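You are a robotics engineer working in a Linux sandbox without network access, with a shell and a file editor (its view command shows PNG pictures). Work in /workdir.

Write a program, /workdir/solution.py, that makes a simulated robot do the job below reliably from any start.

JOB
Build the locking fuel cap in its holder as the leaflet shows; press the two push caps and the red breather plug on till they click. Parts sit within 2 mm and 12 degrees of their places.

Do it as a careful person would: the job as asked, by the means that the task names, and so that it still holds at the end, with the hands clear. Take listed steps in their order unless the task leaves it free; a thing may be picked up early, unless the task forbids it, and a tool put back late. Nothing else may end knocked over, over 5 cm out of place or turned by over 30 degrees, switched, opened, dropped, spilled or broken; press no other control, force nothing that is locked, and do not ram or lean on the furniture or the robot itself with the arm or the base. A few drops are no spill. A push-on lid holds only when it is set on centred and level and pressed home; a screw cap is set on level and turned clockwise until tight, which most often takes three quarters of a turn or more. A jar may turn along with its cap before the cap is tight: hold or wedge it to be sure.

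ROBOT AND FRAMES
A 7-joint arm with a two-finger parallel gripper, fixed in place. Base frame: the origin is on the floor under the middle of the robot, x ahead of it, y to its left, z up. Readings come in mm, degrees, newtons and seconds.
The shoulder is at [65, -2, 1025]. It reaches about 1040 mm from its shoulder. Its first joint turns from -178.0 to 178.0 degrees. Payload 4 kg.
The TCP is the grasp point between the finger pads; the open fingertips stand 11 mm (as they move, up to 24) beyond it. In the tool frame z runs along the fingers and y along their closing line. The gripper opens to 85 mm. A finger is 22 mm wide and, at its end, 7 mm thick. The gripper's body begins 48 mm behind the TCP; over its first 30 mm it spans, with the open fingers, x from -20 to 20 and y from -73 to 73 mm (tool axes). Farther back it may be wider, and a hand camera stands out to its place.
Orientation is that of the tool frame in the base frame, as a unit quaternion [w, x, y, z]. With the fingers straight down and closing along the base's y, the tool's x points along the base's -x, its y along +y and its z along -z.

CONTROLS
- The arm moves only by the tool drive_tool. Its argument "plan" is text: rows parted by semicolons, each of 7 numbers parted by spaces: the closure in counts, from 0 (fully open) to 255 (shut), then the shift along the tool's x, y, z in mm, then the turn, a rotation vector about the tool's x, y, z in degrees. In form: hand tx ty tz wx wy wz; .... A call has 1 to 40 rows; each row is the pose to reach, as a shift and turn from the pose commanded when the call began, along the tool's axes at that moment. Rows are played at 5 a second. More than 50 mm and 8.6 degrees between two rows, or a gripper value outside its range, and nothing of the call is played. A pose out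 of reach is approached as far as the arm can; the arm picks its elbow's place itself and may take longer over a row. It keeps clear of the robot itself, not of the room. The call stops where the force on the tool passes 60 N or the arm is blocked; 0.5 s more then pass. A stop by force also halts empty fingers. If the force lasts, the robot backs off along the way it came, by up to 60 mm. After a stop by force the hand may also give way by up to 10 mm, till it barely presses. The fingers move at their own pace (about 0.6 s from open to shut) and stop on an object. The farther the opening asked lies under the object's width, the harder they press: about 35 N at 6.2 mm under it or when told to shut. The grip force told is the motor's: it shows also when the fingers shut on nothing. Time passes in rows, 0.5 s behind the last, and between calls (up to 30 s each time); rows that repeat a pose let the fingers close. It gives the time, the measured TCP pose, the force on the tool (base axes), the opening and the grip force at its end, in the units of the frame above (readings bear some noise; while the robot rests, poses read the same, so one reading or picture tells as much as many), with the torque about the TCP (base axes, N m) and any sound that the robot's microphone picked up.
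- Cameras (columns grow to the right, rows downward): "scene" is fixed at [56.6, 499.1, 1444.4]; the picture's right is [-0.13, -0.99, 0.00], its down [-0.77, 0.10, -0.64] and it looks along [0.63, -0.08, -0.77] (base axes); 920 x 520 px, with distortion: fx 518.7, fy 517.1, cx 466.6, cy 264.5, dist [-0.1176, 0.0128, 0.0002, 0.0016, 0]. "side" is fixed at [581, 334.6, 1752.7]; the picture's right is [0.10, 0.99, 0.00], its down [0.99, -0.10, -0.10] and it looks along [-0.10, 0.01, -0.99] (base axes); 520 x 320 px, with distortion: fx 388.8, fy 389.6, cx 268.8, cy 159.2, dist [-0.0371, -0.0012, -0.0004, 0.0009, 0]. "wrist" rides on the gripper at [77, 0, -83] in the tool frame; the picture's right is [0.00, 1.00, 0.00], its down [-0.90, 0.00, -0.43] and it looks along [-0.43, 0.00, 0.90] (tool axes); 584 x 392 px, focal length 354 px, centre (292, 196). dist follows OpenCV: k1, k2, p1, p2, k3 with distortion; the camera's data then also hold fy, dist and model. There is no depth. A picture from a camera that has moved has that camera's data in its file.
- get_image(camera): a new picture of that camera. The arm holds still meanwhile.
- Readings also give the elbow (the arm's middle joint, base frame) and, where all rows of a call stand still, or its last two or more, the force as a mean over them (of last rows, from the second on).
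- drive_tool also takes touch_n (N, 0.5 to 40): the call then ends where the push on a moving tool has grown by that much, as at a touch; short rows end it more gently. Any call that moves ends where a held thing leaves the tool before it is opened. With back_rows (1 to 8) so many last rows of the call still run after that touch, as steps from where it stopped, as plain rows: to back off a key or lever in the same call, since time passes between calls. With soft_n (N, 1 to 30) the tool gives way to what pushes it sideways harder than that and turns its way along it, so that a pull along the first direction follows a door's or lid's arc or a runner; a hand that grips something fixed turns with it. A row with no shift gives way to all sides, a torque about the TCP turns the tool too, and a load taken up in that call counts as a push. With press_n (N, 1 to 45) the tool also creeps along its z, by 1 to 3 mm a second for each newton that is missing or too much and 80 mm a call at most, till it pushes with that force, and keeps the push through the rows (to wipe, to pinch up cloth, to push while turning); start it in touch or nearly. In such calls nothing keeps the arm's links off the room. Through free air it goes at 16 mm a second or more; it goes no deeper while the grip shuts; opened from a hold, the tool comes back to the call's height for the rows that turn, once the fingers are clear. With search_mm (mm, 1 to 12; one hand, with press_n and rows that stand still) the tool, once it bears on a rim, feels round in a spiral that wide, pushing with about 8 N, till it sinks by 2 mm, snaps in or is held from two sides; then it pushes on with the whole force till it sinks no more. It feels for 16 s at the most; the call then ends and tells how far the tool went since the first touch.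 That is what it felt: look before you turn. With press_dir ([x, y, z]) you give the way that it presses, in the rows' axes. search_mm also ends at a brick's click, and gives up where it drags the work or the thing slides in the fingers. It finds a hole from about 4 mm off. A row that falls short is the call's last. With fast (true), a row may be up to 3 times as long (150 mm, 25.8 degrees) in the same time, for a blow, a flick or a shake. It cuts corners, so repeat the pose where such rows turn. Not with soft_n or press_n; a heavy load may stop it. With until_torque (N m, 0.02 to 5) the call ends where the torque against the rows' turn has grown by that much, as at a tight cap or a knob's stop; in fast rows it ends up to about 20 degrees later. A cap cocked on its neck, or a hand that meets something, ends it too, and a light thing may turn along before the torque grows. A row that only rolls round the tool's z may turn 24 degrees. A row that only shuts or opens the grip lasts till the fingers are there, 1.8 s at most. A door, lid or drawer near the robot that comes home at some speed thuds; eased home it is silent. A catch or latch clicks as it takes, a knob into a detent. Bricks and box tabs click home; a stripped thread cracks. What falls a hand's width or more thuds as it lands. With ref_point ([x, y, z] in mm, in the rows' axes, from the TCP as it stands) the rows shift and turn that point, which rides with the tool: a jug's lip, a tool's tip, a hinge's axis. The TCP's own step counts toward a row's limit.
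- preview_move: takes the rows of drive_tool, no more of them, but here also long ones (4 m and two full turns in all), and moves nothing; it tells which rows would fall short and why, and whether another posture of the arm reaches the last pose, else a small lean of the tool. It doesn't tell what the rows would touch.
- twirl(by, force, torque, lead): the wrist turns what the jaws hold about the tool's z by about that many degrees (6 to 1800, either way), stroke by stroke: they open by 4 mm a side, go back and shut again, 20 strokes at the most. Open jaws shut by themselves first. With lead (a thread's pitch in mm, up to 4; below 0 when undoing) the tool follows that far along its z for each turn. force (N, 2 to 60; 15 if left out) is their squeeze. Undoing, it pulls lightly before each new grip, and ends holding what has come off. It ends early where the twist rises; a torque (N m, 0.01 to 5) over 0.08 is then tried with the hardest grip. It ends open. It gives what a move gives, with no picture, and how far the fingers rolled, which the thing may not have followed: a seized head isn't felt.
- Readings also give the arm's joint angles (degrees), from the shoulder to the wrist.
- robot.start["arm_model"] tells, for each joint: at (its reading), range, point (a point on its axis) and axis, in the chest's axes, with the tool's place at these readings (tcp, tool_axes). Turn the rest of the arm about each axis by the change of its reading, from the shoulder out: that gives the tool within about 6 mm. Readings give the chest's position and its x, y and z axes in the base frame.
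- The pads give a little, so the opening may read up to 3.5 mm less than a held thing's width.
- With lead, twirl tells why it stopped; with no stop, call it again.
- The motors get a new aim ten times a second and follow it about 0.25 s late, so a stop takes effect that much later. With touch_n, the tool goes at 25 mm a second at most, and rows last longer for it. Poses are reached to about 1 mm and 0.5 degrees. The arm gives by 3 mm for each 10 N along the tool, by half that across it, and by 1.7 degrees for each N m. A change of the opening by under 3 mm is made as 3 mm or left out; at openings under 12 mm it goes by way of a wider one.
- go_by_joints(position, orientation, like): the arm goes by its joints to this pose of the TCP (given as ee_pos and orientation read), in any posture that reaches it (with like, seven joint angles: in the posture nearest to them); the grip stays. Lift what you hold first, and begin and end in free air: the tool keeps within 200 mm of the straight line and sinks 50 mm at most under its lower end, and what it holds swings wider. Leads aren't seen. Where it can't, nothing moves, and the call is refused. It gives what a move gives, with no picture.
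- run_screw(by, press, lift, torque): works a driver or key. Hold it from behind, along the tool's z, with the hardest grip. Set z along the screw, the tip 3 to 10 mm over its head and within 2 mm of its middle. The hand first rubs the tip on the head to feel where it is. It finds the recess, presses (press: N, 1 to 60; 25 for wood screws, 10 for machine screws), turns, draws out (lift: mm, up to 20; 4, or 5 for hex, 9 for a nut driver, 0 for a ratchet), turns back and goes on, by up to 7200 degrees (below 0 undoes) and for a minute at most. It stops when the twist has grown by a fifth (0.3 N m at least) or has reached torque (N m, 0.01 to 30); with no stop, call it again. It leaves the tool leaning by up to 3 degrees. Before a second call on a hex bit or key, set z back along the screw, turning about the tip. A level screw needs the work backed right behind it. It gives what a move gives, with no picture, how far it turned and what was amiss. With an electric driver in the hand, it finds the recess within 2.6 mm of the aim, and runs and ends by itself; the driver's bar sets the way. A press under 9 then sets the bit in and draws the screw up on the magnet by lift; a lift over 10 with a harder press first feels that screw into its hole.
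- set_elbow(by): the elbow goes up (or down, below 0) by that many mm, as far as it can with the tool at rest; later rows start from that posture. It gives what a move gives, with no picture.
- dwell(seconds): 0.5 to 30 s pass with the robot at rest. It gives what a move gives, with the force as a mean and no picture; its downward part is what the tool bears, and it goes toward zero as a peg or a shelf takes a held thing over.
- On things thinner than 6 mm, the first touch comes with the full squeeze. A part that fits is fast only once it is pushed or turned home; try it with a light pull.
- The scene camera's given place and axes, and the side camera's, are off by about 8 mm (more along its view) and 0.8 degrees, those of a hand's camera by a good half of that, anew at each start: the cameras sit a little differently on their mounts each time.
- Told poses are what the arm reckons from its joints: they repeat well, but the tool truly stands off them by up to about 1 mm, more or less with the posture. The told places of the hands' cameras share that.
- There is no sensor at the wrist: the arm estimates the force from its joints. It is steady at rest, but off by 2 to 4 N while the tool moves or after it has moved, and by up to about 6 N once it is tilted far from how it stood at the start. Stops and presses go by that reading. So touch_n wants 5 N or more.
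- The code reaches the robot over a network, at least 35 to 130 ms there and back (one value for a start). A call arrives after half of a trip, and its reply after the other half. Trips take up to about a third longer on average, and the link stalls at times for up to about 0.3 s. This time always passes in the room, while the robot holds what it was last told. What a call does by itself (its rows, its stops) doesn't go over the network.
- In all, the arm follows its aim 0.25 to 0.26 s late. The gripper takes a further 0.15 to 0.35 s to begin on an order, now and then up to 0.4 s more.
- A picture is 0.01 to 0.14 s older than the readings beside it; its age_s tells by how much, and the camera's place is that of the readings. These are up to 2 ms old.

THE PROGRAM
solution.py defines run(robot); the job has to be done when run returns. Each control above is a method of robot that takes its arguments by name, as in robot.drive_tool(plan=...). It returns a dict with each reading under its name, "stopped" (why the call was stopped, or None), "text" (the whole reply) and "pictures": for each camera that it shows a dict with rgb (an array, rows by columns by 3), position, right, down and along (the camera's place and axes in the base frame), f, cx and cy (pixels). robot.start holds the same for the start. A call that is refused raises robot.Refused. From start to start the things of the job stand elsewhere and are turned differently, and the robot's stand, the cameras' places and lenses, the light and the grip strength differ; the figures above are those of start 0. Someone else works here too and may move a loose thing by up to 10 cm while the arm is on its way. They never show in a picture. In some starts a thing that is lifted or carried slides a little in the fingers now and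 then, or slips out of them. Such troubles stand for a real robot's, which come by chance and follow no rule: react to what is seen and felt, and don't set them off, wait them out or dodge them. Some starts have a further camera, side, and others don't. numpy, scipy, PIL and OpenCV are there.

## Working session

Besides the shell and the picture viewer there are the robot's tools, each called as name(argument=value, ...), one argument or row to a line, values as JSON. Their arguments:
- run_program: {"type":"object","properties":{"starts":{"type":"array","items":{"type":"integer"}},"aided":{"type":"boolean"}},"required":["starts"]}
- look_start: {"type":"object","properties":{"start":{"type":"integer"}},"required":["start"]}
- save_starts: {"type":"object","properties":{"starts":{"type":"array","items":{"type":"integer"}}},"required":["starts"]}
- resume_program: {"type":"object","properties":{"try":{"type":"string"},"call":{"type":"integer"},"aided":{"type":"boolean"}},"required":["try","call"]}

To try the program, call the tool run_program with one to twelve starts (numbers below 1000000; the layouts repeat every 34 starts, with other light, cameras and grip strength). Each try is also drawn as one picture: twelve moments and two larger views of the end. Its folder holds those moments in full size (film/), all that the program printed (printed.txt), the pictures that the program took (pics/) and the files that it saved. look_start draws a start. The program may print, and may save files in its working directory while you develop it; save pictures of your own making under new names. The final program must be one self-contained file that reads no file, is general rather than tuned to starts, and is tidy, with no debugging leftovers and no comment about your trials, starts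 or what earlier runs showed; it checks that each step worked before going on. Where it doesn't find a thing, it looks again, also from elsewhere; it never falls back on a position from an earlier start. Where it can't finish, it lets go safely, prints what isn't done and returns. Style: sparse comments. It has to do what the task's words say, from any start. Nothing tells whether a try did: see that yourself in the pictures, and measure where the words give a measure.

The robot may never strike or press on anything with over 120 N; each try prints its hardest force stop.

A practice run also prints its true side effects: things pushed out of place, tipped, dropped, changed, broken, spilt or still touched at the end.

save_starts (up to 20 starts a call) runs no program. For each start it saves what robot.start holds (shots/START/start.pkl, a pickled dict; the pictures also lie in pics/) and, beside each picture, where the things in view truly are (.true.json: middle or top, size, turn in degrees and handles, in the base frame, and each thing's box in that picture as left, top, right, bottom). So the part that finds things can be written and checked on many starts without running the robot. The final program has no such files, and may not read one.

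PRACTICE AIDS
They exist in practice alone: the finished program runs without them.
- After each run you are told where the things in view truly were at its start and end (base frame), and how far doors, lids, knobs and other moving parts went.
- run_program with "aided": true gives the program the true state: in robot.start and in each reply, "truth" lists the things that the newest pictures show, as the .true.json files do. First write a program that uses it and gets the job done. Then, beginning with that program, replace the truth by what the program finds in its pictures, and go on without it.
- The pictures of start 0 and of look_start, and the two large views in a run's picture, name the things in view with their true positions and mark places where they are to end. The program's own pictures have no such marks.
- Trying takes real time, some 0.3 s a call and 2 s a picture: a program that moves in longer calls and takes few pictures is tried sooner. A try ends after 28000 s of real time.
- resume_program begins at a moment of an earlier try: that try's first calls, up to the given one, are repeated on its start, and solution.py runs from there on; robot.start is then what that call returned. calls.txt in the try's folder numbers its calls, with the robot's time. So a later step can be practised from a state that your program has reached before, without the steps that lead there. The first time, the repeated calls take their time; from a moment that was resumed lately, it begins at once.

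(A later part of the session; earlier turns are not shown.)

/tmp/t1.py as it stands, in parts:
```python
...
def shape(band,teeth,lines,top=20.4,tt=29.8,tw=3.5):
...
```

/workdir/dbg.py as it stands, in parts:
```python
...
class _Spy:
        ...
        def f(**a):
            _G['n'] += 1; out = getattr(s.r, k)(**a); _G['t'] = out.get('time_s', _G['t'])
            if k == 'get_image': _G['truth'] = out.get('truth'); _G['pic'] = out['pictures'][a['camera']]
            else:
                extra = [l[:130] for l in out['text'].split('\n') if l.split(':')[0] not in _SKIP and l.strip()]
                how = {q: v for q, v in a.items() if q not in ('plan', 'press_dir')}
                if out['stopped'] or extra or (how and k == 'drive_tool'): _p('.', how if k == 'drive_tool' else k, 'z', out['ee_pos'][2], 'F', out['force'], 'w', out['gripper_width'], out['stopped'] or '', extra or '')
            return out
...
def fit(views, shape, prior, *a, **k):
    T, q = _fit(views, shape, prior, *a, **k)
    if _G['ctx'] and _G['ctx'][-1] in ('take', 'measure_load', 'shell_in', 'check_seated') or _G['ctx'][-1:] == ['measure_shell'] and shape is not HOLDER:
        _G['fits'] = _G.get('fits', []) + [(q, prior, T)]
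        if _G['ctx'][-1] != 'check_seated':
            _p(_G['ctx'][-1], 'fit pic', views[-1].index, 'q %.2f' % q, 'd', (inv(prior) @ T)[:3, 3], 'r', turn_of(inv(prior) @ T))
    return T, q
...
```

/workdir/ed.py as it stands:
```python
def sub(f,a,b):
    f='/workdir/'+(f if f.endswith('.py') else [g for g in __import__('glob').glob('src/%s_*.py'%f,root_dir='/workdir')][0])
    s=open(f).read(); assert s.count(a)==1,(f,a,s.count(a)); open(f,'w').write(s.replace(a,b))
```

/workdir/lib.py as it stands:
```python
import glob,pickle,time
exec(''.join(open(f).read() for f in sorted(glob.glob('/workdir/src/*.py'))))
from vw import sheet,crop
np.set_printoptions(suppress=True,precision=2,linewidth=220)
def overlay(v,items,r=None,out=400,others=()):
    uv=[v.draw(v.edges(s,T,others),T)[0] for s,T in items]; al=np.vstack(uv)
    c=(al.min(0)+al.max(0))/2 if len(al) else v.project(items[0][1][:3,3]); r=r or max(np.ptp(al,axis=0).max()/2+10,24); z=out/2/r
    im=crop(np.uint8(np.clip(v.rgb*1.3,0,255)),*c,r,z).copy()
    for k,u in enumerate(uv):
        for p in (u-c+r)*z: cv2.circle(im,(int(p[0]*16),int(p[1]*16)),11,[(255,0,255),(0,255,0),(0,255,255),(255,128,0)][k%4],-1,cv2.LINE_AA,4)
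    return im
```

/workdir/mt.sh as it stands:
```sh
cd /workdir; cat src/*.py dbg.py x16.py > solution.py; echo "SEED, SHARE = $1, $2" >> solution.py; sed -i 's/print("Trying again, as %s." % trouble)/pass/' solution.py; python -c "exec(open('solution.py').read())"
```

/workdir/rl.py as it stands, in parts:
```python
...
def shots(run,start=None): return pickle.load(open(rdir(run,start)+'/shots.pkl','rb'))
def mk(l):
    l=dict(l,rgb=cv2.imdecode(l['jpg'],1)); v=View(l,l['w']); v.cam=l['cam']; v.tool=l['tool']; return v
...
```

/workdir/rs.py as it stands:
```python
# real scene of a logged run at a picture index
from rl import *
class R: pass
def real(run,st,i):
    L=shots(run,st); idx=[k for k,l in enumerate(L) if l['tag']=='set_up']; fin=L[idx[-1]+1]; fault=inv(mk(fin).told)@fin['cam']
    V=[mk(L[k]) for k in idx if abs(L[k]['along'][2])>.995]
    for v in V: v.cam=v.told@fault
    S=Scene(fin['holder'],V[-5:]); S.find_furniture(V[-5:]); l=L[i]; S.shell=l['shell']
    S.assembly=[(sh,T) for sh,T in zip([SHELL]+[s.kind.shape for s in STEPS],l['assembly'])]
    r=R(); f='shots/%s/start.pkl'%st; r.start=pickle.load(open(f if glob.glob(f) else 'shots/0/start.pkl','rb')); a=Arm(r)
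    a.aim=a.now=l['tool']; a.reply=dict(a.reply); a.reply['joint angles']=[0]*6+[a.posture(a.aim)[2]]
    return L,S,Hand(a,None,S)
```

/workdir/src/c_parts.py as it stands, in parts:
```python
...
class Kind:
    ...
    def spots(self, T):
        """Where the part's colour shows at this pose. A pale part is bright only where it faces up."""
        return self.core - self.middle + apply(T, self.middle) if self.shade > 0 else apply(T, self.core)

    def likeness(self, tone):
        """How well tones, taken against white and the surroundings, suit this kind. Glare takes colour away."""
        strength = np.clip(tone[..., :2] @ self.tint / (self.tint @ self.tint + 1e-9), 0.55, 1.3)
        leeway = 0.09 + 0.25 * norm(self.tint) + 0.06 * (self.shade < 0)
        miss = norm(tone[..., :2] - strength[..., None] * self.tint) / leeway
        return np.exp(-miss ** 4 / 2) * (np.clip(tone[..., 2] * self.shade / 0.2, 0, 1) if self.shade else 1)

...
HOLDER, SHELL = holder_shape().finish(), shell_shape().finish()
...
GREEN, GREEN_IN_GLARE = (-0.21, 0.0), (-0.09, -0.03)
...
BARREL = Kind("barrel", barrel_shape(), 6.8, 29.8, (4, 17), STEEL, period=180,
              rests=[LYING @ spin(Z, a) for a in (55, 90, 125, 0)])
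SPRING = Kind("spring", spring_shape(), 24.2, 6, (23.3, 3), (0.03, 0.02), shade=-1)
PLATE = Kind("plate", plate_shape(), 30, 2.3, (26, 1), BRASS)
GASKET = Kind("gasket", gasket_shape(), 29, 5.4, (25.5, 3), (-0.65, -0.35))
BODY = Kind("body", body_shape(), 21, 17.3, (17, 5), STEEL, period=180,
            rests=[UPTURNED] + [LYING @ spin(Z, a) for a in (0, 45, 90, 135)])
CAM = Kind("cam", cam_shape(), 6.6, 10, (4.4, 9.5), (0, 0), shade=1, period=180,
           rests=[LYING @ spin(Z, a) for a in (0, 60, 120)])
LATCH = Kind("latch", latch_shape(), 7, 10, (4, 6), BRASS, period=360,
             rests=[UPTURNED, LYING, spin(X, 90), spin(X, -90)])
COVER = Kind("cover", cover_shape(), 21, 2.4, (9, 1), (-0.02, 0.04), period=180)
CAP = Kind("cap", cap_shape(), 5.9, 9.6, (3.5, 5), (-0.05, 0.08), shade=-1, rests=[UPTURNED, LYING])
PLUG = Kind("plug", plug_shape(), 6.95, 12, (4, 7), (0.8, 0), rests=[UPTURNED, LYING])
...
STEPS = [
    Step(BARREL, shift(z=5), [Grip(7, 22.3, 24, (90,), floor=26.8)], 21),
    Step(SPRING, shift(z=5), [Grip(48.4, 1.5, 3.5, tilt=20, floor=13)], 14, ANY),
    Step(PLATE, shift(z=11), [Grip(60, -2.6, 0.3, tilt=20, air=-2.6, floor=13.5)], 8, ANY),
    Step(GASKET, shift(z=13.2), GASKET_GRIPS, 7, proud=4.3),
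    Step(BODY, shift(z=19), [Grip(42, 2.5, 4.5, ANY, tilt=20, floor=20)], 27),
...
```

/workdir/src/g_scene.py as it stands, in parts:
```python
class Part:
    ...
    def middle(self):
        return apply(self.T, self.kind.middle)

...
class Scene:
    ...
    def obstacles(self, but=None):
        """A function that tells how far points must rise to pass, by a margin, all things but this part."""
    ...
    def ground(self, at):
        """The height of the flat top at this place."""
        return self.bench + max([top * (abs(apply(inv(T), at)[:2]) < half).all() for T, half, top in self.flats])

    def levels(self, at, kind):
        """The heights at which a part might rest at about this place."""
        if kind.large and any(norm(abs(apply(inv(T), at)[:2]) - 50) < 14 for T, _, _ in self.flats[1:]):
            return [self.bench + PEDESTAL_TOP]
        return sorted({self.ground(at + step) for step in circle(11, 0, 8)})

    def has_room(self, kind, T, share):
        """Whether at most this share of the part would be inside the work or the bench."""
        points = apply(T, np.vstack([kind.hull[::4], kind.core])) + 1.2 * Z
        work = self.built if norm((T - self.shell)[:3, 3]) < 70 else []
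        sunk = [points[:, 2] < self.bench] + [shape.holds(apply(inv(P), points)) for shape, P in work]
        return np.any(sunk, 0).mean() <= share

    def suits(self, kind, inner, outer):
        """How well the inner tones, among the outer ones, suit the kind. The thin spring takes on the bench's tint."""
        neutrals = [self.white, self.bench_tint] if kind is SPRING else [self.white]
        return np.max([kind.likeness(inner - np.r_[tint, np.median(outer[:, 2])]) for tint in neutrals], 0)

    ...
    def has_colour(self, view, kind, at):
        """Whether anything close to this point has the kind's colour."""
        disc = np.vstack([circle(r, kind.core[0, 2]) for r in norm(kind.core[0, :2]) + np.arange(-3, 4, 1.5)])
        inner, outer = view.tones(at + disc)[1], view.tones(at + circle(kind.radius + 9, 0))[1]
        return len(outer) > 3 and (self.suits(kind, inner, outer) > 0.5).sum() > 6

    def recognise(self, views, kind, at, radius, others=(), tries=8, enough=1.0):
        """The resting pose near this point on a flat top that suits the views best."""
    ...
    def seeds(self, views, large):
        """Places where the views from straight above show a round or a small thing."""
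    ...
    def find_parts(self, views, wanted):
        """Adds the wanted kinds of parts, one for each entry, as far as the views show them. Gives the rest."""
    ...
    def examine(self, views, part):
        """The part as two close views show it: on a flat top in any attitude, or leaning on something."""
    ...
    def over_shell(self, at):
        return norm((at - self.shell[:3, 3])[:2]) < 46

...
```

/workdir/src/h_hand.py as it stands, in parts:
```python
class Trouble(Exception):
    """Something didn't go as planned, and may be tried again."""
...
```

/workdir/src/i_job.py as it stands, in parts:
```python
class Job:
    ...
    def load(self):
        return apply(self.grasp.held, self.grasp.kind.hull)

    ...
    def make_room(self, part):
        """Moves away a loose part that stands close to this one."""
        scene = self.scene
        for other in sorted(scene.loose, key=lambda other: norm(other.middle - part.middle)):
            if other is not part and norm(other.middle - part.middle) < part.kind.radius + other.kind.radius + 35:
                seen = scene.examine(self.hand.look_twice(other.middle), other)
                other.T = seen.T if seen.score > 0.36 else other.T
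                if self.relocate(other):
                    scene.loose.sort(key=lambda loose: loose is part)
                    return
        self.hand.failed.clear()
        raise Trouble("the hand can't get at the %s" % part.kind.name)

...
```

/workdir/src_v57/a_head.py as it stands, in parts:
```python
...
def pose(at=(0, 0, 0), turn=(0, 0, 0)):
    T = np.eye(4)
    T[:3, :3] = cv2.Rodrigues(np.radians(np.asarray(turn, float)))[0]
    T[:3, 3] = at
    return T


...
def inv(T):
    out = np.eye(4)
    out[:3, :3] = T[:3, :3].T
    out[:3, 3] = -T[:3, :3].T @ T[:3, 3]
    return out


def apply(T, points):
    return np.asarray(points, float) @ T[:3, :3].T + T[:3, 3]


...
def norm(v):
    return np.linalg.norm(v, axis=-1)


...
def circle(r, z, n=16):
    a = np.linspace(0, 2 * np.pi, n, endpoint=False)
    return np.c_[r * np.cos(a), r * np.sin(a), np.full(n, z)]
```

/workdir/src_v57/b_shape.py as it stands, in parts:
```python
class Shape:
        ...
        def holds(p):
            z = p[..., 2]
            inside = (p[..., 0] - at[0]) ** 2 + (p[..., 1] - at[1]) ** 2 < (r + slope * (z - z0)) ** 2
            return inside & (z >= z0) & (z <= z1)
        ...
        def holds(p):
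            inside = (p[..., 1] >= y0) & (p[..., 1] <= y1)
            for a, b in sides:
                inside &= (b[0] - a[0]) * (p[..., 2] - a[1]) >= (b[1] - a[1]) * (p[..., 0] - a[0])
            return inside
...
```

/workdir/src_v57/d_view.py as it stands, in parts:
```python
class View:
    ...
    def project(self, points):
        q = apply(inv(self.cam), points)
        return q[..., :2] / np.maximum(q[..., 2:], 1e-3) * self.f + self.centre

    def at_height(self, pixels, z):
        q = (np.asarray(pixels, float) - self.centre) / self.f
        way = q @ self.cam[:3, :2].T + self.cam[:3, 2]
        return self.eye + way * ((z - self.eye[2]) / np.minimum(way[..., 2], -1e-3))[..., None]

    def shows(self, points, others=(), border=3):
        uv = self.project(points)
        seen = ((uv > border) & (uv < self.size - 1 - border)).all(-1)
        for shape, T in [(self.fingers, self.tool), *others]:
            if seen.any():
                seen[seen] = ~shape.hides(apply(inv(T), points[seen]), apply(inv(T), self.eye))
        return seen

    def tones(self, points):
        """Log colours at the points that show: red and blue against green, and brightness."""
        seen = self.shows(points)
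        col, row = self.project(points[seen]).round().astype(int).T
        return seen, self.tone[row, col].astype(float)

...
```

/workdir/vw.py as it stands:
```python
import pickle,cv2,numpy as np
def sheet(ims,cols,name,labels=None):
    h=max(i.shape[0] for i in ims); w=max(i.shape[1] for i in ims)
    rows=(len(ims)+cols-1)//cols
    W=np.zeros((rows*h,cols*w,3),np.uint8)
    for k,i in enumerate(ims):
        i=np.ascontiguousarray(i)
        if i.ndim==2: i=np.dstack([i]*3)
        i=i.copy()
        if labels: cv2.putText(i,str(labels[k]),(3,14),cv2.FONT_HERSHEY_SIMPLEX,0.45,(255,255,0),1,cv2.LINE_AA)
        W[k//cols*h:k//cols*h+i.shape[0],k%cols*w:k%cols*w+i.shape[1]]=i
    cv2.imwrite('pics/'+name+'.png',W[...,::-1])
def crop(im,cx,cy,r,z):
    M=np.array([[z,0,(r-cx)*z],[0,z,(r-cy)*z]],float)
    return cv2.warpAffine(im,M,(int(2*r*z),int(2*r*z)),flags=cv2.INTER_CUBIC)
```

run_program(
  starts=[301,310,327,333],
  aided=true,
)

```text
start 301: the program ran to its end; ended at 1289 s after 765 calls; force stops 0; side effects: none; picture: runs/063_start301/film.png
truly, at the start (base frame, mm): fuel cap barrel middle [754.0, 218.0, 755.0], turned 27.0 degrees; seal spring middle [329.0, 641.0, 763.0], turned -29.0 degrees; seal plate middle [413.0, 595.0, 761.0], turned -29.0 degrees; rubber gasket middle [283.0, 556.0, 762.0], turned -29.0 degrees; latch body middle [211.0, 484.0, 749.0], turned 42.0 degrees; drive cam middle [396.0, 327.0, 745.0], turned 63.0 degrees; brass latch middle [604.0, 282.0, 757.0], turned -37.0 degrees; brass latch middle [644.0, 241.0, 757.0], turned -51.0 degrees; latch cover middle [622.0, 339.0, 761.0], turned -35.0 degrees; push cap middle [598.0, 434.0, 745.0], turned 160.0 degrees; push cap middle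 [542.0, 110.0, 745.0], turned -34.0 degrees; breather plug middle [404.0, 370.0, 746.0], turned 76.0 degrees; fuel cap shell middle [486.0, 430.0, 771.0], turned -45.0 degrees; latch board middle [624.0, 264.0, 751.0], turned -45.0 degrees; ring board middle [348.0, 576.0, 751.0], turned -29.0 degrees
truly, at the end (base frame, mm): fuel cap barrel middle [487.0, 430.0, 768.0], turned 135.0 degrees; seal spring middle [487.0, 430.0, 756.0], turned -54.0 degrees; seal plate middle [487.0, 431.0, 760.0], turned -43.0 degrees; rubber gasket middle [487.0, 431.0, 764.0], turned -59.0 degrees; latch body middle [487.0, 430.0, 776.0], turned -45.0 degrees; drive cam middle [487.0, 430.0, 779.0], turned 135.0 degrees; brass latch middle [474.0, 443.0, 779.0], turned 135.0 degrees; brass latch middle [499.0, 418.0, 779.0], turned -46.0 degrees; latch cover middle [487.0, 430.0, 786.0], turned -45.0 degrees; push cap middle [476.0, 420.0, 792.0], turned 132.0 degrees; push cap middle [497.0, 440.0, 792.0], turned -87.0 degrees; breather plug middle [487.0, 430.0, 790.0], turned -54.0 degrees; fuel cap shell middle [487.0, 430.0, 771.0], turned -45.0 degrees; latch board middle [624.0, 264.0, 751.0], turned -45.0 degrees; ring board middle [348.0, 576.0, 751.0], turned -29.0 degrees; leaflet middle [640.0, 673.0, 873.0], turned -36.0 degrees
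The fuel cap is built.

start 310: the program ran to its end; ended at 1328 s after 592 calls; force stops 0; side effects: none; picture: runs/063_start310/film.png
truly, at the start (base frame, mm): fuel cap barrel middle [720.0, 141.0, 755.0], turned 17.0 degrees; seal spring middle [257.0, 538.0, 763.0], turned -53.0 degrees; seal plate middle [315.0, 462.0, 761.0], turned -53.0 degrees; rubber gasket middle [181.0, 480.0, 762.0], turned -53.0 degrees; latch body middle [98.0, 531.0, 749.0], turned -63.0 degrees; drive cam middle [337.0, 262.0, 745.0], turned -73.0 degrees; brass latch middle [533.0, 212.0, 757.0], turned -37.0 degrees; brass latch middle [573.0, 170.0, 757.0], turned -51.0 degrees; latch cover middle [552.0, 269.0, 761.0], turned -35.0 degrees; push cap middle [656.0, 386.0, 745.0], turned 171.0 degrees; push cap middle [414.0, 234.0, 745.0], turned -58.0 degrees; breather plug middle [716.0, 382.0, 746.0], turned 119.0 degrees; latch board middle [554.0, 193.0, 751.0], turned -45.0 degrees; fuel cap shell middle [416.0, 359.0, 771.0], turned -45.0 degrees
truly, at the end (base frame, mm): fuel cap barrel middle [416.0, 359.0, 768.0], turned -44.0 degrees; seal spring middle [416.0, 359.0, 756.0], turned -69.0 degrees; seal plate middle [416.0, 359.0, 760.0], turned -67.0 degrees; rubber gasket middle [416.0, 359.0, 764.0], turned -109.0 degrees; latch body middle [416.0, 359.0, 776.0], turned 136.0 degrees; drive cam middle [416.0, 359.0, 779.0], turned -45.0 degrees; brass latch middle [391.0, 446.0, 745.0], turned -84.0 degrees; brass latch middle [585.0, 146.0, 757.0], turned -53.0 degrees; latch cover middle [619.0, 23.0, 741.0], turned 0.0 degrees; push cap middle [656.0, 386.0, 745.0], turned 171.0 degrees; push cap middle [414.0, 234.0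, 745.0], turned -58.0 degrees; breather plug middle [716.0, 382.0, 746.0], turned 119.0 degrees; latch board middle [566.0, 170.0, 751.0], turned -48.0 degrees; fuel cap shell middle [416.0, 359.0, 771.0], turned -44.0 degrees; leaflet middle [521.0, 607.0, 873.0], turned -49.0 degrees; ring board middle [248.0, 471.0, 751.0], turned -53.0 degrees
Stopped, as the latch couldn't be fitted. Not fitted: latch, latch, cover, cap, cap, plug.

start 327: the program ran to its end; ended at 1382 s after 799 calls; force stops 0; side effects: none; picture: runs/063_start327/film.png
truly, at the start (base frame, mm): fuel cap barrel middle [374.0, 227.0, 755.0], turned -157.0 degrees; seal spring middle [315.0, 444.0, 763.0], turned -46.0 degrees; seal plate middle [382.0, 375.0, 761.0], turned -46.0 degrees; rubber gasket middle [246.0, 378.0, 762.0], turned -46.0 degrees; latch body middle [298.0, 592.0, 749.0], turned -63.0 degrees; drive cam middle [663.0, 61.0, 757.0], turned 144.0 degrees; brass latch middle [588.0, 107.0, 757.0], turned -54.0 degrees; brass latch middle [615.0, 56.0, 757.0], turned -68.0 degrees; latch cover middle [623.0, 156.0, 761.0], turned -52.0 degrees; push cap middle [549.0, 316.0, 745.0], turned 140.0 degrees; push cap middle [402.0, 196.0, 745.0], turned 75.0 degrees; breather plug middle [630.0, 287.0, 746.0], turned 114.0 degrees; ring board middle [314.0, 376.0, 751.0], turned -46.0 degrees; fuel cap shell middle [486.0, 288.0, 771.0], turned -45.0 degrees
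truly, at the end (base frame, mm): fuel cap barrel middle [487.0, 289.0, 768.0], turned 133.0 degrees; seal spring middle [487.0, 289.0, 756.0], turned -61.0 degrees; seal plate middle [487.0, 289.0, 760.0], turned -61.0 degrees; rubber gasket middle [487.0, 289.0, 764.0], turned -108.0 degrees; latch body middle [487.0, 289.0, 776.0], turned 134.0 degrees; drive cam middle [487.0, 289.0, 779.0], turned -46.0 degrees; brass latch middle [475.0, 301.0, 779.0], turned 135.0 degrees; brass latch middle [499.0, 277.0, 779.0], turned -46.0 degrees; latch cover middle [487.0, 289.0, 786.0], turned -45.0 degrees; push cap middle [476.0, 278.0, 792.0], turned 71.0 degrees; push cap middle [497.0, 299.0, 792.0], turned 45.0 degrees; breather plug middle [487.0, 289.0, 790.0], turned -132.0 degrees; fuel cap shell middle [487.0, 289.0, 771.0], turned -45.0 degrees; ring board middle [314.0, 376.0, 751.0], turned -46.0 degrees; latch board middle [603.0, 81.0, 751.0], turned -63.0 degrees; leaflet middle [773.0, 417.0, 873.0], turned -35.0 degrees
The fuel cap is built.

start 333: the program ran to its end; ended at 1356 s after 771 calls; force stops 0; side effects: none; picture: runs/063_start333/film.png
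truly, at the start (base frame, mm): fuel cap barrel middle [702.0, 104.0, 755.0], turned 137.0 degrees; seal spring middle [326.0, 575.0, 763.0], turned -49.0 degrees; seal plate middle [388.0, 502.0, 761.0], turned -49.0 degrees; rubber gasket middle [253.0, 512.0, 762.0], turned -49.0 degrees; latch body middle [452.0, 168.0, 749.0], turned -170.0 degrees; drive cam middle [611.0, 396.0, 745.0], turned 72.0 degrees; brass latch middle [604.0, 224.0, 757.0], turned -41.0 degrees; brass latch middle [642.0, 180.0, 757.0], turned -55.0 degrees; latch cover middle [627.0, 280.0, 761.0], turned -39.0 degrees; push cap middle [553.0, 200.0, 757.0], turned 165.0 degrees; push cap middle [410.0, 274.0, 745.0], turned -127.0 degrees; breather plug middle [389.0, 323.0, 746.0], turned -89.0 degrees; latch board middle [624.0, 204.0, 751.0], turned -49.0 degrees; fuel cap shell middle [486.0, 359.0, 771.0], turned -45.0 degrees
truly, at the end (base frame, mm): fuel cap barrel middle [487.0, 360.0, 768.0], turned -45.0 degrees; seal spring middle [487.0, 360.0, 756.0], turned -79.0 degrees; seal plate middle [487.0, 360.0, 760.0], turned -64.0 degrees; rubber gasket middle [487.0, 360.0, 764.0], turned -63.0 degrees; latch body middle [487.0, 359.0, 776.0], turned 135.0 degrees; drive cam middle [487.0, 359.0, 779.0], turned -44.0 degrees; brass latch middle [475.0, 371.0, 779.0], turned 135.0 degrees; brass latch middle [500.0, 347.0, 779.0], turned -46.0 degrees; latch cover middle [487.0, 360.0, 786.0], turned -44.0 degrees; push cap middle [497.0, 370.0, 792.0], turned 169.0 degrees; push cap middle [477.0, 349.0, 792.0], turned -175.0 degrees; breather plug middle [487.0, 360.0, 790.0], turned 5.0 degrees; fuel cap shell middle [487.0, 359.0, 771.0], turned -44.0 degrees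; latch board middle [627.0, 210.0, 751.0], turned -52.0 degrees; ring board middle [320.0, 507.0, 751.0], turned -49.0 degrees; leaflet middle [607.0, 632.0, 873.0], turned -50.0 degrees
The fuel cap is built.
```

```bash
cd /workdir; python sm.py 63
```

```text
063_start301 1289s z739.87 n12|barrel RELOC DROP ex(0.72 d1 t91/90) RELOC|cam DROP RELOC|latch DROP ex(0.72 d1 t90/90) RELOC|latch DROP.. SRCH0 ex(0.86 d1 t180/180) RELOC ex(0.77 d1 t90/90) RELOC|cap DROP RELOC|cap DROP ex(0.84 d0 t180/180) RELOC DRAW <was hemmed in pic 174 @609> ex(0.89 d0 t90/89) RELOC|plug DROP ex(0.72 d1 t90/90) RELOC ex(0.75 d1 t90/90) RELOC => OK
063_start310 1328s z740.22 n12|barrel DROP ex(0.84 d1 t97/90) RELOC <isn't where it was pic 23 @61> ex(0.76 d1 t90/90) RELOC RELOC|cam DROP. SRCH0|latch DROP ex(0.73 d44 t180/180) RELOC ROOM <hand can't get at pic 104 @342>.. SRCH0. ex(0.48 d147 t163/0) RELOC <grip on is wrong pic 112 @366> hu(0.54 d145 t176/0) ex(0.54 d145 t176/0) RELOC <grip on is wrong pic 116 @380> hu(0.61 d146 t177/0) ex(0.61 d146 t177/0) RELOC <grip on is wrong pic 120 @395> hu(0.56 d146 t177/0) ex(0.61 d146 t178/0) RELOC <grip on is wrong pic 124 @410> hu(0.49 d147 t174/0) ex(0.55 d143 t0/0) RELOC ROOM RELOC hu(0.47 d147 t178/0) ex(0.49 d148 t167/0) RELOC <grip on is wrong pic 134 @448>. ex(0.47 d145 t174/0) RELOC <grip on is wrong pic 138 @462> hu(0.41 d146 t175/0) ex(0.57 d142 t0/0) RELOC ROOM <hand can't get at pic 140 @469> hu(0.53 d146 t170/0) ex(0.53 d146 t170/0) RELOC <grip on is wrong pic 144 @483> ex(0.73 d145 t0/0) RELOC ROOM <hand can't get at pic 146 @490> ex(0.75 d145 t180/0) RELOC ROOM <hand can't get at pic 148 @497>. ex(0.44 d146 t0/0) RELOC ROOM <hand can't get at pic 150 @504> ex(0.75 d146 t180/0) RELOC ROOM <hand can't get at pic 152 @511> hu(0.53 d147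 t166/0) ex(0.53 d147 t166/0) RELOC <grip on is wrong pic 156 @526> hu(0.58 d146 t177/0) ex(0.60 d143 t0/0) RELOC ROOM <hand can't get at pic 158 @533> ex(0.73 d146 t0/0) RELOC ROOM <hand can't get at pic 160 @540> ex(0.62 d148 t163/0) RELOC <grip on is wrong pic 164 @554> ex(0.72 d146 t0/0) RELOC ROOM <hand can't get at pic 166 @561> ex(0.75 d146 t180/0) RELOC ROOM <hand can't get at pic 168 @568> ex(0.73 d146 t180/0) RELOC ROOM <hand can't get at pic 170 @575> ex(0.73 d146 t180/0) RELOC ROOM <hand can't get at pic 172 @582> ex(0.75 d141 t180/0) RELOC ROOM <hand can't get at pic 174 @589> => Stopped, as the latch couldn't be fitted. Not fitted: latch, latch, cover, cap, cap, plug.
063_start327 1382s z739.96 n12|barrel DROP|cam DROP ex(0.80 d0 t91/90) RELOC ex(0.65 d0 t90/90) RELOC ex(0.78 d0 t0/180)|latch DROP ex(0.84 d0 t133/133) RELOC DRAW <was hemmed in pic 96 @323>. SRCH0 ex(0.91 d1 t180/180) RELOC DRAW <was hemmed in pic 102 @345> ex(0.89 d0 t180/180) RELOC <grip on is wrong pic 106 @359> ex(0.89 d0 t180/180) RELOC ex(0.87 d0 t180/180) RELOC ex(0.74 d0 t90/90) RELOC sp|latch DROP RELOC|cap DROP RELOC DRAW|cap DROP RELOC DRAW <was hemmed in pic 179 @637> DRAW <was hemmed in pic 181 @649>|plug DROP ex(0.68 d1 t90/90) RELOC DRAW <was hemmed in pic 199 @717> RELOC ex(0.78 d0 t90/90) RELOC => OK
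063_start333 1356s z739.59 n12|barrel DROP ex(0.80 d1 t88/90) RELOC ex(0.66 d2 t90/90) RELOC sp|plate ex(0.96 d2 t0/0)|cam DROP ex(0.36) SRCH0|latch DROP ex(0.77 d1 t90/90) RELOC ex(0.88 d2 t0/0)|latch DROP. ex(0.52 d24 t0/180) RELOC <isn't where it was pic 118 @397>. ex(0.56 d24 t180/180) RELOC <grip on is wrong pic 122 @411> ex(0.86 d1 t180/180) RELOC ex(0.88 d1 t180/180) RELOC ex(0.81 d2 t90/90) RELOC|cover ex(0.94 d1 t8/7)|cap [left @541] <didn't come up pic 156 @541> ex(0.64 d1 t57/89) RELOC DROP RELOC ex(0.89 d2 t0/0)|cap DROP RELOC|plug DROP ex(0.70 d2 t39/38) => OK
```

```bash
cd /workdir && export OMP_NUM_THREADS=1 OPENBLAS_NUM_THREADS=1 && awk '$1>=330 && $1<=368' runs/063_start310/log.txt | grep -v "fit pic\|lag" | cut -c1-250;  awk '$1>=385 && $1<=420' runs/063_start333/log.txt | grep "examine\|hunt\|DROP" | cut -c1-200; cat > v2.py <<'E'
from rl import *
# v2.py run:start:idx ... full pictures
ims=[];names=[];C={}
for a in sys.argv[1:]:
    r,s,ii=a.split(':'); L=C.setdefault((r,s),shots(r,s))
    for i in ii.split(','):
        ims.append(cv2.resize(mk(L[int(i)]).rgb[36:356,132:452],(320,320))); names.append(s+':'+i)
sheet(ims,4,'a',names)
E
python v2.py 063:310:103,104,105,106,109,110,145,146 063:333:116,117,119,120
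```

```text
 330   575    . {'touch_n': 8} z 780.9 F [1.4, -0.3, 1.0] w 28.3  
 332   576     grip 5.0 -> w 14.0 f 36.4 z 781.3
 333   578   take -> w 14.0 f 36.8
 336   584   DROP latch [369.74 435.4  740.22]
 337   585  advance ======== 6 latch
 342   594     hunt -> latch 0.34 at [340.31 457.93 770.1 ] yaw 95 tilt 130 TRUE d[ 45.8 -12.5 -22.6] yaw -84.0 tilt 180 foot 740.0 pic 104
 342   594    examine -> latch 0.73 at [348.52 440.15 750.22] yaw -95 tilt 180 TRUE d[44.1  4.2 -0.2] yaw -84.0 tilt 180 foot 740.0 pic 104
 342   594   relocate 
 342   594    way_out -> None
 342   594   make_room 
 342   594    TROUBLE the hand can't get at the latch pic 104
 342   594  recover 
 344   612  advance ======== 6 latch
 349   620     hunt -> latch 0.28 at [330.89 462.72 758.26] yaw 162 tilt 148 TRUE d[ 56.2 -14.3 -10.2] yaw -84.0 tilt 180 foot 740.0 pic 106
 349   620     hunt -> latch 0.36 at [330.54 463.98 757.05] yaw -161 tilt 144 TRUE d[ 56.  -16.6  -9.2] yaw -84.0 tilt 180 foot 740.0 pic 106
 349   620    examine -> latch 0.36 at [330.54 463.98 757.05] yaw -161 tilt 144 TRUE d[ 56.  -16.6  -9.2] yaw -84.0 tilt 180 foot 740.0 pic 106
 349   620    search_for ('latch', 0)
 354   641    search_for -> ['latch 0.57 at [575.29 170.1  762.22] yaw -30 tilt 180 TRUE d[-0.8 -1.8 -0.2] yaw -51.0 tilt 0 foot 752.0', 'latch 0.42 at [559.57 315.6  750.22] yaw 162 tilt 180 TRUE d[  15.1 -147.2   11.8] yaw -51.0 tilt 0 foot 752.0']
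 359   654     hunt -> latch 0.37 at [549.91 322.45 759.82] yaw -149 tilt 103 TRUE d[  21.1 -147.4   -2.3] yaw -51.0 tilt 0 foot 752.0 pic 110
 359   654     hunt -> latch 0.48 at [556.88 314.74 750.38] yaw -41 tilt 163 TRUE d[  18.7 -147.3   10.7] yaw -51.0 tilt 0 foot 752.0 pic 110
 359   654    examine -> latch 0.48 at [556.88 314.74 750.38] yaw -41 tilt 163 TRUE d[  18.7 -147.3   10.7] yaw -51.0 tilt 0 foot 752.0 pic 110
 359   654   relocate 
 359   654    take risk 155 tilt 32 yaw -64 open 26 give 0.1 cost 160 swing 0 posture [ 75.43  79.69 107.49]
 359   654      way_out -> None
 364   679     . {'touch_n': 8} z 776.0 F [0.7, -0.7, 0.2] w 26.5  
 366   680      grip 1.0 -> w 0.0 f 33.8 z 777.9
 366   680      TROUBLE the grip on the latch is wrong pic 112
 366   680  recover 
 368   683  advance ======== 6 latch
 388   690   DROP latch [509.24 240.21 739.59]
 394   700     hunt -> latch 0.15 at [493.92 211.95 765.58] yaw 28 tilt 169 TRUE d[-15.3  14.3 -15.4] yaw -82.0 tilt 180 foot 740.0 pic 117
 394   700     hunt -> latch 0.31 at [502.88 213.38 740.06] yaw -141 tilt 39 TRUE d[-25.2  14.1  -0.4] yaw -82.0 tilt 180 foot 740.0 pic 117
 394   700    examine -> latch 0.52 at [501.26 212.83 739.59] yaw 40 tilt 0 TRUE d[-24.   13.7   0.4] yaw -82.0 tilt 180 foot 740.0 pic 117
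 404   734     hunt -> latch 0.28 at [514.27 218.19 746.94] yaw 133 tilt 41 TRUE d[-31.9   6.1  -4.2] yaw -82.0 tilt 180 foot 740.0 pic 120
 404   734     hunt -> latch 0.26 at [514.29 218.18 746.96] yaw 134 tilt 41 TRUE d[-31.9   6.1  -4.3] yaw -82.0 tilt 180 foot 740.0 pic 120
 404   734    examine -> latch 0.56 at [504.97 215.15 749.59] yaw 93 tilt 180 TRUE d[-24.1  14.2   0.4] yaw -82.0 tilt 180 foot 740.0 pic 120
 418   780    examine -> latch 0.86 at [480.11 229.99 749.59] yaw -102 tilt 180 TRUE d[-1.4  0.2  0.4] yaw -82.0 tilt 180 foot 740.0 pic 124
```

View /workdir/pics/a.png

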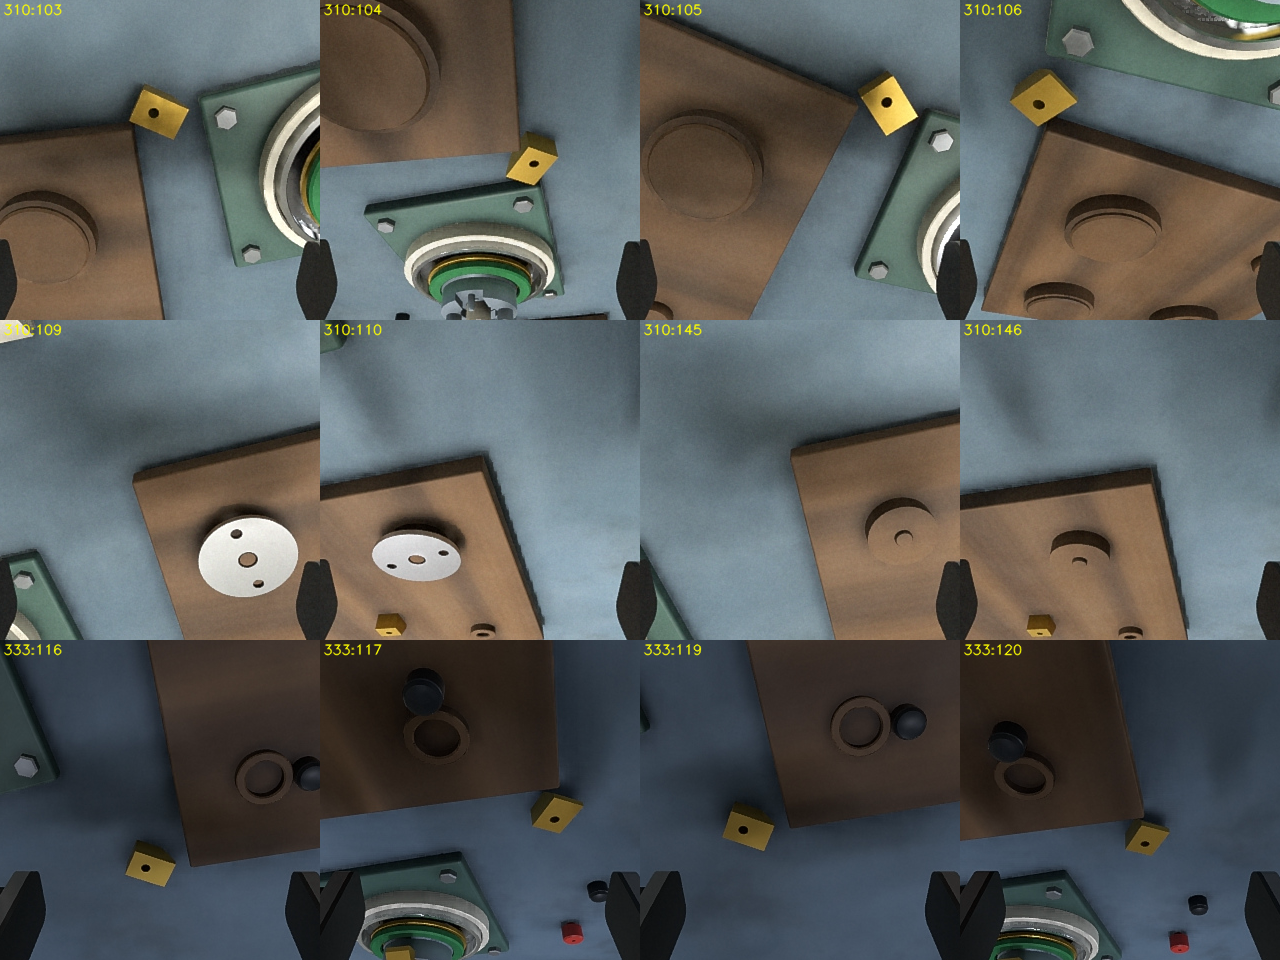

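```bash
cd /workdir && export OMP_NUM_THREADS=1 OPENBLAS_NUM_THREADS=1 && python - <<'E'
from ed import sub
sub('g','''        """Whether at most this share of the part would be inside the work or the bench."""
        points = apply(T, np.vstack([kind.hull[::4], kind.core])) + 1.2 * Z
        work = self.built if norm((T - self.shell)[:3, 3]) < 70 else []
        sunk = [points[:, 2] < self.bench] + [shape.holds(apply(inv(P), points)) for shape, P in work]
''','''        """Whether at most this share of the part would be inside the work, the bench or a board."""
        points = apply(T, np.vstack([kind.hull[::4], kind.core])) + 1.2 * Z
        work = self.built if norm((T - self.shell)[:3, 3]) < 70 else []
        sunk = [points[:, 2] < self.bench] + [shape.holds(apply(inv(P), points)) for shape, P in work]
        sunk += [(abs(apply(inv(P), points)) < np.r_[half, top] - (2.5, 2.5, 1)).all(1) for P, half, top in self.flats]
''')
sub('i','''        self.hand.failed.clear()
        raise Trouble("the hand can't''','''        # It may not be the part at all, so it is sought afresh.
        self.hand.failed.clear()
        scene.loose.remove(part)
        scene.decoys.append((part.kind, part.middle))
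        raise Trouble("the hand can't''')
E
cat > ph.py <<'E'
from rs import *
import os
NM={'fuel cap barrel':'barrel','seal spring':'spring','seal plate':'plate','rubber gasket':'gasket','latch body':'body','drive cam':'cam','brass latch':'latch','latch cover':'cover','push cap':'cap','breather plug':'plug'}
rng=np.random.default_rng(int(sys.argv[1])); n=0; t0=time.time(); ims=[]; names=[]
for d in sorted(glob.glob('runs/06[23]_start*'))[int(sys.argv[1])::2]:
    run,st=d[5:8],int(d.split('start')[1])
    try: L,S,H=real(run,st,20)
    except Exception as e: continue
    ks=[k for k in range(len(L)-1) if L[k]['tag'].endswith('locate') and L[k+1]['tag'].endswith('locate') and not L[k-1]['tag'].endswith('locate')]
    t1=time.time()
    for k in rng.permutation(ks*3):
        if time.time()-t1>95: break
        V=[mk(L[k]),mk(L[k+1])]; at=V[0].at_height(V[0].centre,S.bench+8)+np.r_[rng.uniform(-50,50,2),0]
        kind=[LATCH,CAP,CAM,PLUG,BARREL,CAP,CAM,LATCH][rng.integers(8)]
        S.assembly=[(sh,T) for sh,T in zip([SHELL]+[s.kind.shape for s in STEPS],L[k]['assembly'])]
        tr=[np.array(t['centre']) for t in L[k]['truth'] if t['name'] in NM]
        if S.over_shell(at) or min([norm((c-at)[:2]) for c in tr]+[99])<32 or S.obstacles()(np.r_[at[:2],S.bench][None],15)<1: continue
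        at[2]=S.ground(at); f=S.examine(V,Part(kind,pose(at))); n+=1
        if f.score>.33:
            print(st,k,kind.name,'%.2f'%f.score,f.T[:3,3],'%.0f'%f.tilt,flush=True); ims.append(overlay(V[0],[(kind.shape,f.T)],r=50,out=200)); names.append('%s %.2f'%(kind.name,f.score))
print(n); pickle.dump((ims,names),open('ph%s.pkl'%sys.argv[1],'wb'))
E
(timeout 570 python ph.py 0 > o1.txt &  timeout 570 python ph.py 1 > o2.txt; wait); cat o1.txt o2.txt; python -c "
from lib import *
A=[pickle.load(open('ph%d.pkl'%k,'rb')) for k in (0,1)]
sheet([cv2.resize(i,(200,200)) for i in A[0][0]+A[1][0]][:24],6,'a',(A[0][1]+A[1][1])[:24])"
```

```text
305 108 latch 0.47 [534.49 396.34 751.7 ] 156
116
322 220 cap 0.49 [565.23 232.05 765.07] 34
322 27 barrel 0.35 [578.83 286.67 756.67] 45
333 84 cap 0.33 [543.55 293.91 745.48] 90
92
```

View /workdir/pics/a.png

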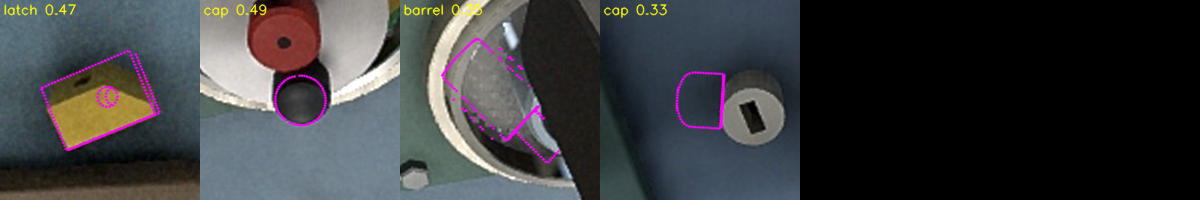

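```bash
cd /workdir && export OMP_NUM_THREADS=1 OPENBLAS_NUM_THREADS=1 && cat > p2.py <<'E'
from rs import *
for run,st,k,at in (('063',310,103,(369,435)),('063',310,109,(559,315)),('063',333,116,(509,240)),('063',333,119,(501,213)),('063',310,103,(391,446)),('063',333,123,(481,230))):
    L,S,H=real(run,st,k); f=S.examine([mk(L[k]),mk(L[k+1])],Part(LATCH,pose((*at,S.bench)))); print(st,k,'%.2f'%f.score,f.T[:3,3],round(f.tilt))
L,S,H=real('063',310,107); S.loose=[Part(LATCH,pose((573,170,752)))]
S.find_parts([mk(L[107]),mk(L[108])],[LATCH]); print([(p.score,p.T[:3,3]) for p in S.loose])
v=mk(L[107]); print([a for a in S.seeds([mk(L[107]),mk(L[108])],False) if norm(a[:2]-(391,446))<40])
sheet([cv2.resize(crop(mk(L[k]).rgb,*mk(L[k]).project(np.array([391,446,745.])),50,3),(300,300)) for k in (107,108)],2,'a',['107','108'])
E
python p2.py
```

```text
310 103 0.31 [386.79 448.44 750.22] 180
310 109 0.28 [565.54 325.01 759.22] 90
333 116 0.87 [480.04 229.95 749.51] 179
333 119 0.85 [480.13 230.02 749.6 ] 180
310 103 0.84 [390.54 448.88 750.22] 180
333 123 0.87 [480.1  230.   749.59] 180
[(0.0, array([573., 170., 752.])), (np.float64(0.3918841064640227), array([271.3 , 596.2 , 759.22]))]
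[array([385.58, 453.69, 748.22]), array([403.28, 432.12, 748.22])]
```

View /workdir/pics/a.png

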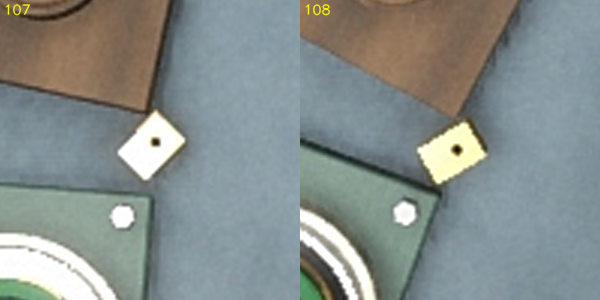

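```bash
cd /workdir && export OMP_NUM_THREADS=1 OPENBLAS_NUM_THREADS=1 && python - <<'E'
from ed import sub
sub('g','''        return np.max([kind.likeness(inner - np.r_[tint, np.median(outer[:, 2])]) for tint in neutrals], 0)
''','''        glaring = 0.7 * (inner[..., 2] > BLOWN_OUT) * (kind in SHINY)
        return np.max([glaring] + [kind.likeness(inner - np.r_[tint, np.median(outer[:, 2])]) for tint in neutrals], 0)
''')
sub('c','''RINGS = (SPRING, PLATE, GASKET)
''','''RINGS, SHINY = (SPRING, PLATE, GASKET), (PLATE, BODY, LATCH, COVER)
''')
sub('c','''GREEN, GREEN_IN_GLARE = (-0.21, 0.0), (-0.09, -0.03)''','''GREEN, GREEN_IN_GLARE, BLOWN_OUT = (-0.21, 0.0), (-0.09, -0.03), 5.5''')
sub('g','''abs(leaning.middle[2] - best.middle[2]) > 1.5''','''norm(leaning.middle - best.middle) > 1.8''')
E
python p2.py; cat lt.py; cat fo.py | head -30
```

```text
310 103 0.85 [390.51 449.22 750.35] 178
310 109 0.28 [565.54 325.01 759.22] 90
333 116 0.87 [480.04 229.95 749.51] 179
333 119 0.85 [480.13 230.02 749.6 ] 180
310 103 0.84 [390.54 448.88 750.22] 180
333 123 0.87 [480.1  230.   749.59] 180
[(0.0, array([573., 170., 752.])), (np.float64(0.5906803389707379), array([390.43, 449.62, 750.22]))]
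[array([385.58, 453.69, 748.22]), array([403.28, 432.12, 748.22])]
from ex import *
import os
C=[c for c in pickle.load(open(os.environ.get('SET','lean')+'.pkl','rb')) if not sys.argv[1:] or c[2][0]['kind'] in sys.argv[1:]]; C=[c for c in C if not os.environ.get("EDGE") or c[5]["tilt"]==90]
def one(c):
    d,i,ls,B,at,t=c; V=[mk(l) for l in ls]; S=scene_of(ls[0]); S.bench_tint=S.white; k=KN[ls[0]['kind']]; out=[]; ok=0; t0=time.time(); N=int(os.environ.get('N',3))
    for b in B.values(): S.flats.append((pose((*b['centre'][:2],S.bench),Z*b['yaw']),(95,95),BOARD_TOP))
    for seed in range(N):
        S.rng=np.random.default_rng(seed); p=S.examine(V,Part(k,pose(at-k.middle))); tt=min(t['tilt'],180-t['tilt']) if k in(CAM,COVER,*RINGS) else t['tilt']; pt=min(p.tilt,180-p.tilt) if k is CAM else p.tilt
        good=norm(t['centre']-p.middle)<2.5 and abs(pt-tt)<7; ok+=good and p.score>.36; out.append('%.2f%s'%(p.score,'*' if good else '(%d)'%p.tilt))
    return '%s:%d %s tilt %d %s'%(d[5:].replace('_start',':'),i,k.name,t['tilt'],' '.join(out)),ok,N,(time.time()-t0)/N
if __name__=='__main__':
    with Pool(2) as P: R=P.map(one,C,1)
    print('\n'.join(r[0] for r in R if r[1]<r[2] or os.environ.get('ALL'))); print(sum(r[1] for r in R),'of',sum(r[2] for r in R),'%.1fs each'%np.mean([r[3] for r in R]))
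from rs import *
L,S,H=real(55,1008,64)
for a,b in ((64,66),(66,71)):
    S.loose=[]; t0=time.time(); S.find_parts([mk(l) for l in L[a:b]],[s.kind for s in STEPS[4:]])
    print([l['tag'] for l in L[a:b]][0],[(p.kind.name,round(p.score,2),p.middle.round().tolist(),round(p.tilt)) for p in S.loose],'%.0fs'%(time.time()-t0))
```

```bash
cd /workdir && export OMP_NUM_THREADS=1 OPENBLAS_NUM_THREADS=1 && cat > fp.py <<'E'
from rs import *
import os
NM={'fuel cap barrel':'barrel','seal spring':'spring','seal plate':'plate','rubber gasket':'gasket','latch body':'body','drive cam':'cam','brass latch':'latch','latch cover':'cover','push cap':'cap','breather plug':'plug'}
D={int(d.split('start')[1]):d for d in sorted(glob.glob('runs/0[456]*_start*')) if os.path.exists(d+'/shots.pkl') and d[5:8] not in ('056','060','061') and len(open(d+'/calls.txt').readlines())>350}
for st,d in sorted(D.items())[::-1][:36][int(sys.argv[1])::2]:
    L,S,H=real(d[5:8],st,20); idx=[k for k,l in enumerate(L) if l['tag']=='set_up']; fin=L[idx[-1]+1]; fault=inv(mk(fin).told)@fin['cam']
    ks=[k for k in idx if abs(L[k]['along'][2])>.995][-5:]; V=[mk(L[k]) for k in ks]
    for v in V: v.cam=v.told@fault
    S.assembly=S.assembly[:1]; rest=S.find_parts(V,[s.kind for s in STEPS]); tr=[t for k in ks for t in L[k]['truth'] or [] if t['name'] in NM]
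    bad=[(p.kind.name,round(p.score,2)) for p in S.loose if not any(NM[t['name']]==p.kind.name and norm((t['centre']-p.middle)[:2])<8 for t in tr)]
    print(st,'ok' if not rest and not bad else ([k.name for k in rest],bad),end='; ',flush=True)
E
(timeout 570 python fp.py 0 > o1.txt &  timeout 570 python fp.py 1 > o2.txt; wait); cat o1.txt o2.txt
```

```text
1027 ok; 333 ok; 322 ok; 310 (['spring'], []); 301 ok; 232 ok; 223 ok; 214 ok; 204 ok; 121 ok; 112 ok; 106 ok; 103 ok; 33 ok; 31 ok; 29 ok; 27 ok; 25 ok; 1008 ok; 327 ok; 316 ok; 305 ok; 236 ok; 227 ok; 218 ok; 209 ok; 124 ok; 116 ok; 109 ok; 104 ok; 35 ok; 32 ok; 30 ok; 28 ok; 26 ok; 24 ok; 
```

```bash
cd /workdir && export OMP_NUM_THREADS=1 OPENBLAS_NUM_THREADS=1 && N=1 timeout 570 python lt.py | tail -15; ./mt.sh 2 1.0
```

```text
045:30:130 latch tilt 133 0.45(179)
43 of 44 8.1s each
```

```bash
cd /workdir && export OMP_NUM_THREADS=1 OPENBLAS_NUM_THREADS=1 && grep "set_up ->" runs/063_start310/log.txt | sed 's/np.float64//g' | cut -c1-500; grep -A3 "== 1 spring" runs/063_start310/log.txt | head -4 | cut -c1-200; cat > p3.py <<'E'
from rs import *
L,S,H=real('063',310,20); idx=[k for k,l in enumerate(L) if l['tag']=='set_up']; fin=L[idx[-1]+1]; fault=inv(mk(fin).told)@fin['cam']
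ks=[k for k in idx if abs(L[k]['along'][2])>.995][-5:]; V=[mk(L[k]) for k in ks]
for v in V: v.cam=v.told@fault
at=np.array([257,538,760.]); print(S.white,S.bench_tint,[a for a in S.seeds(V,True) if norm((a-at)[:2])<30],S.levels(at,SPRING))
near=sorted((v for v in V if v.shows(at+circle(12,0)).all()),key=lambda v:norm(v.eye-at))[:2]
print(S.has_colour(near[0],SPRING,at)); p=S.recognise(near,SPRING,at,8); print(p.score,p.T[:3,3])
T,q=fit(near,SPRING.shape,pose(at),(2,2,.01,.01,.01,.01)); print(q,T[:3,3])
for v in near:
    i=np.median(v.tones(SPRING.spots(T))[1],0); o=v.tones(apply(T,SPRING.middle)+circle(31,0))[1]; print(i,np.median(o,0),S.suits(SPRING,i,o))
sheet([cv2.resize(crop(v.rgb,*v.project(at),50,3),(300,300)) for v in near],2,'a',['a','b'])
E
python p3.py
```

```text
  33    48  set_up -> holder [415.68 360.09 740.22] yaw -44.9 fault [ 1.14 -3.26 12.64] [-0.42 -0.15 -0.49] flats 3 leaflet True loose [('cover', (0.95)), ('gasket', (0.95)), ('body', (0.66)), ('plate', (0.55)), ('spring', (0.53)), ('cap', (0.97)), ('cap', (0.97)), ('plug', (0.88)), ('cam', (0.72)), ('latch', (0.57)), ('latch', (0.48)), ('barrel', (0.68))]
 130   254  advance ======== 1 spring
 135   262     hunt -> spring 0.77 at [255.83 538.39 758.4 ] yaw 67 tilt 3 TRUE d[ 1.1 -0.3  1.6] yaw -53.0 tilt 0 foot 760.0 pic 42
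 135   262    examine -> spring 0.73 at [256.75 538.51 760.22] yaw 0 tilt 0 TRUE d[ 0.2 -0.5 -0.2] yaw -53.0 tilt 0 foot 760.0 pic 42
 135   262   take risk 3 tilt 0 yaw -120 open 62 give 2.0 cost 6 swing 0 posture [157.92  51.33  -9.93]
[ 0.   -0.05] [-0.12  0.05] [array([255.28, 539.36, 760.22])] [np.float64(760.2168887484412)]
True
0.542293185711941 [257.2  540.09 760.  ]
0.7560464748556679 [257.11 537.28 760.  ]
[ 0.13 -0.16  4.17] [ 0.21 -0.22  4.56] 0.5807820369840307
[ 0.12 -0.13  4.16] [ 0.19 -0.22  4.58] 0.7790356615174624
```

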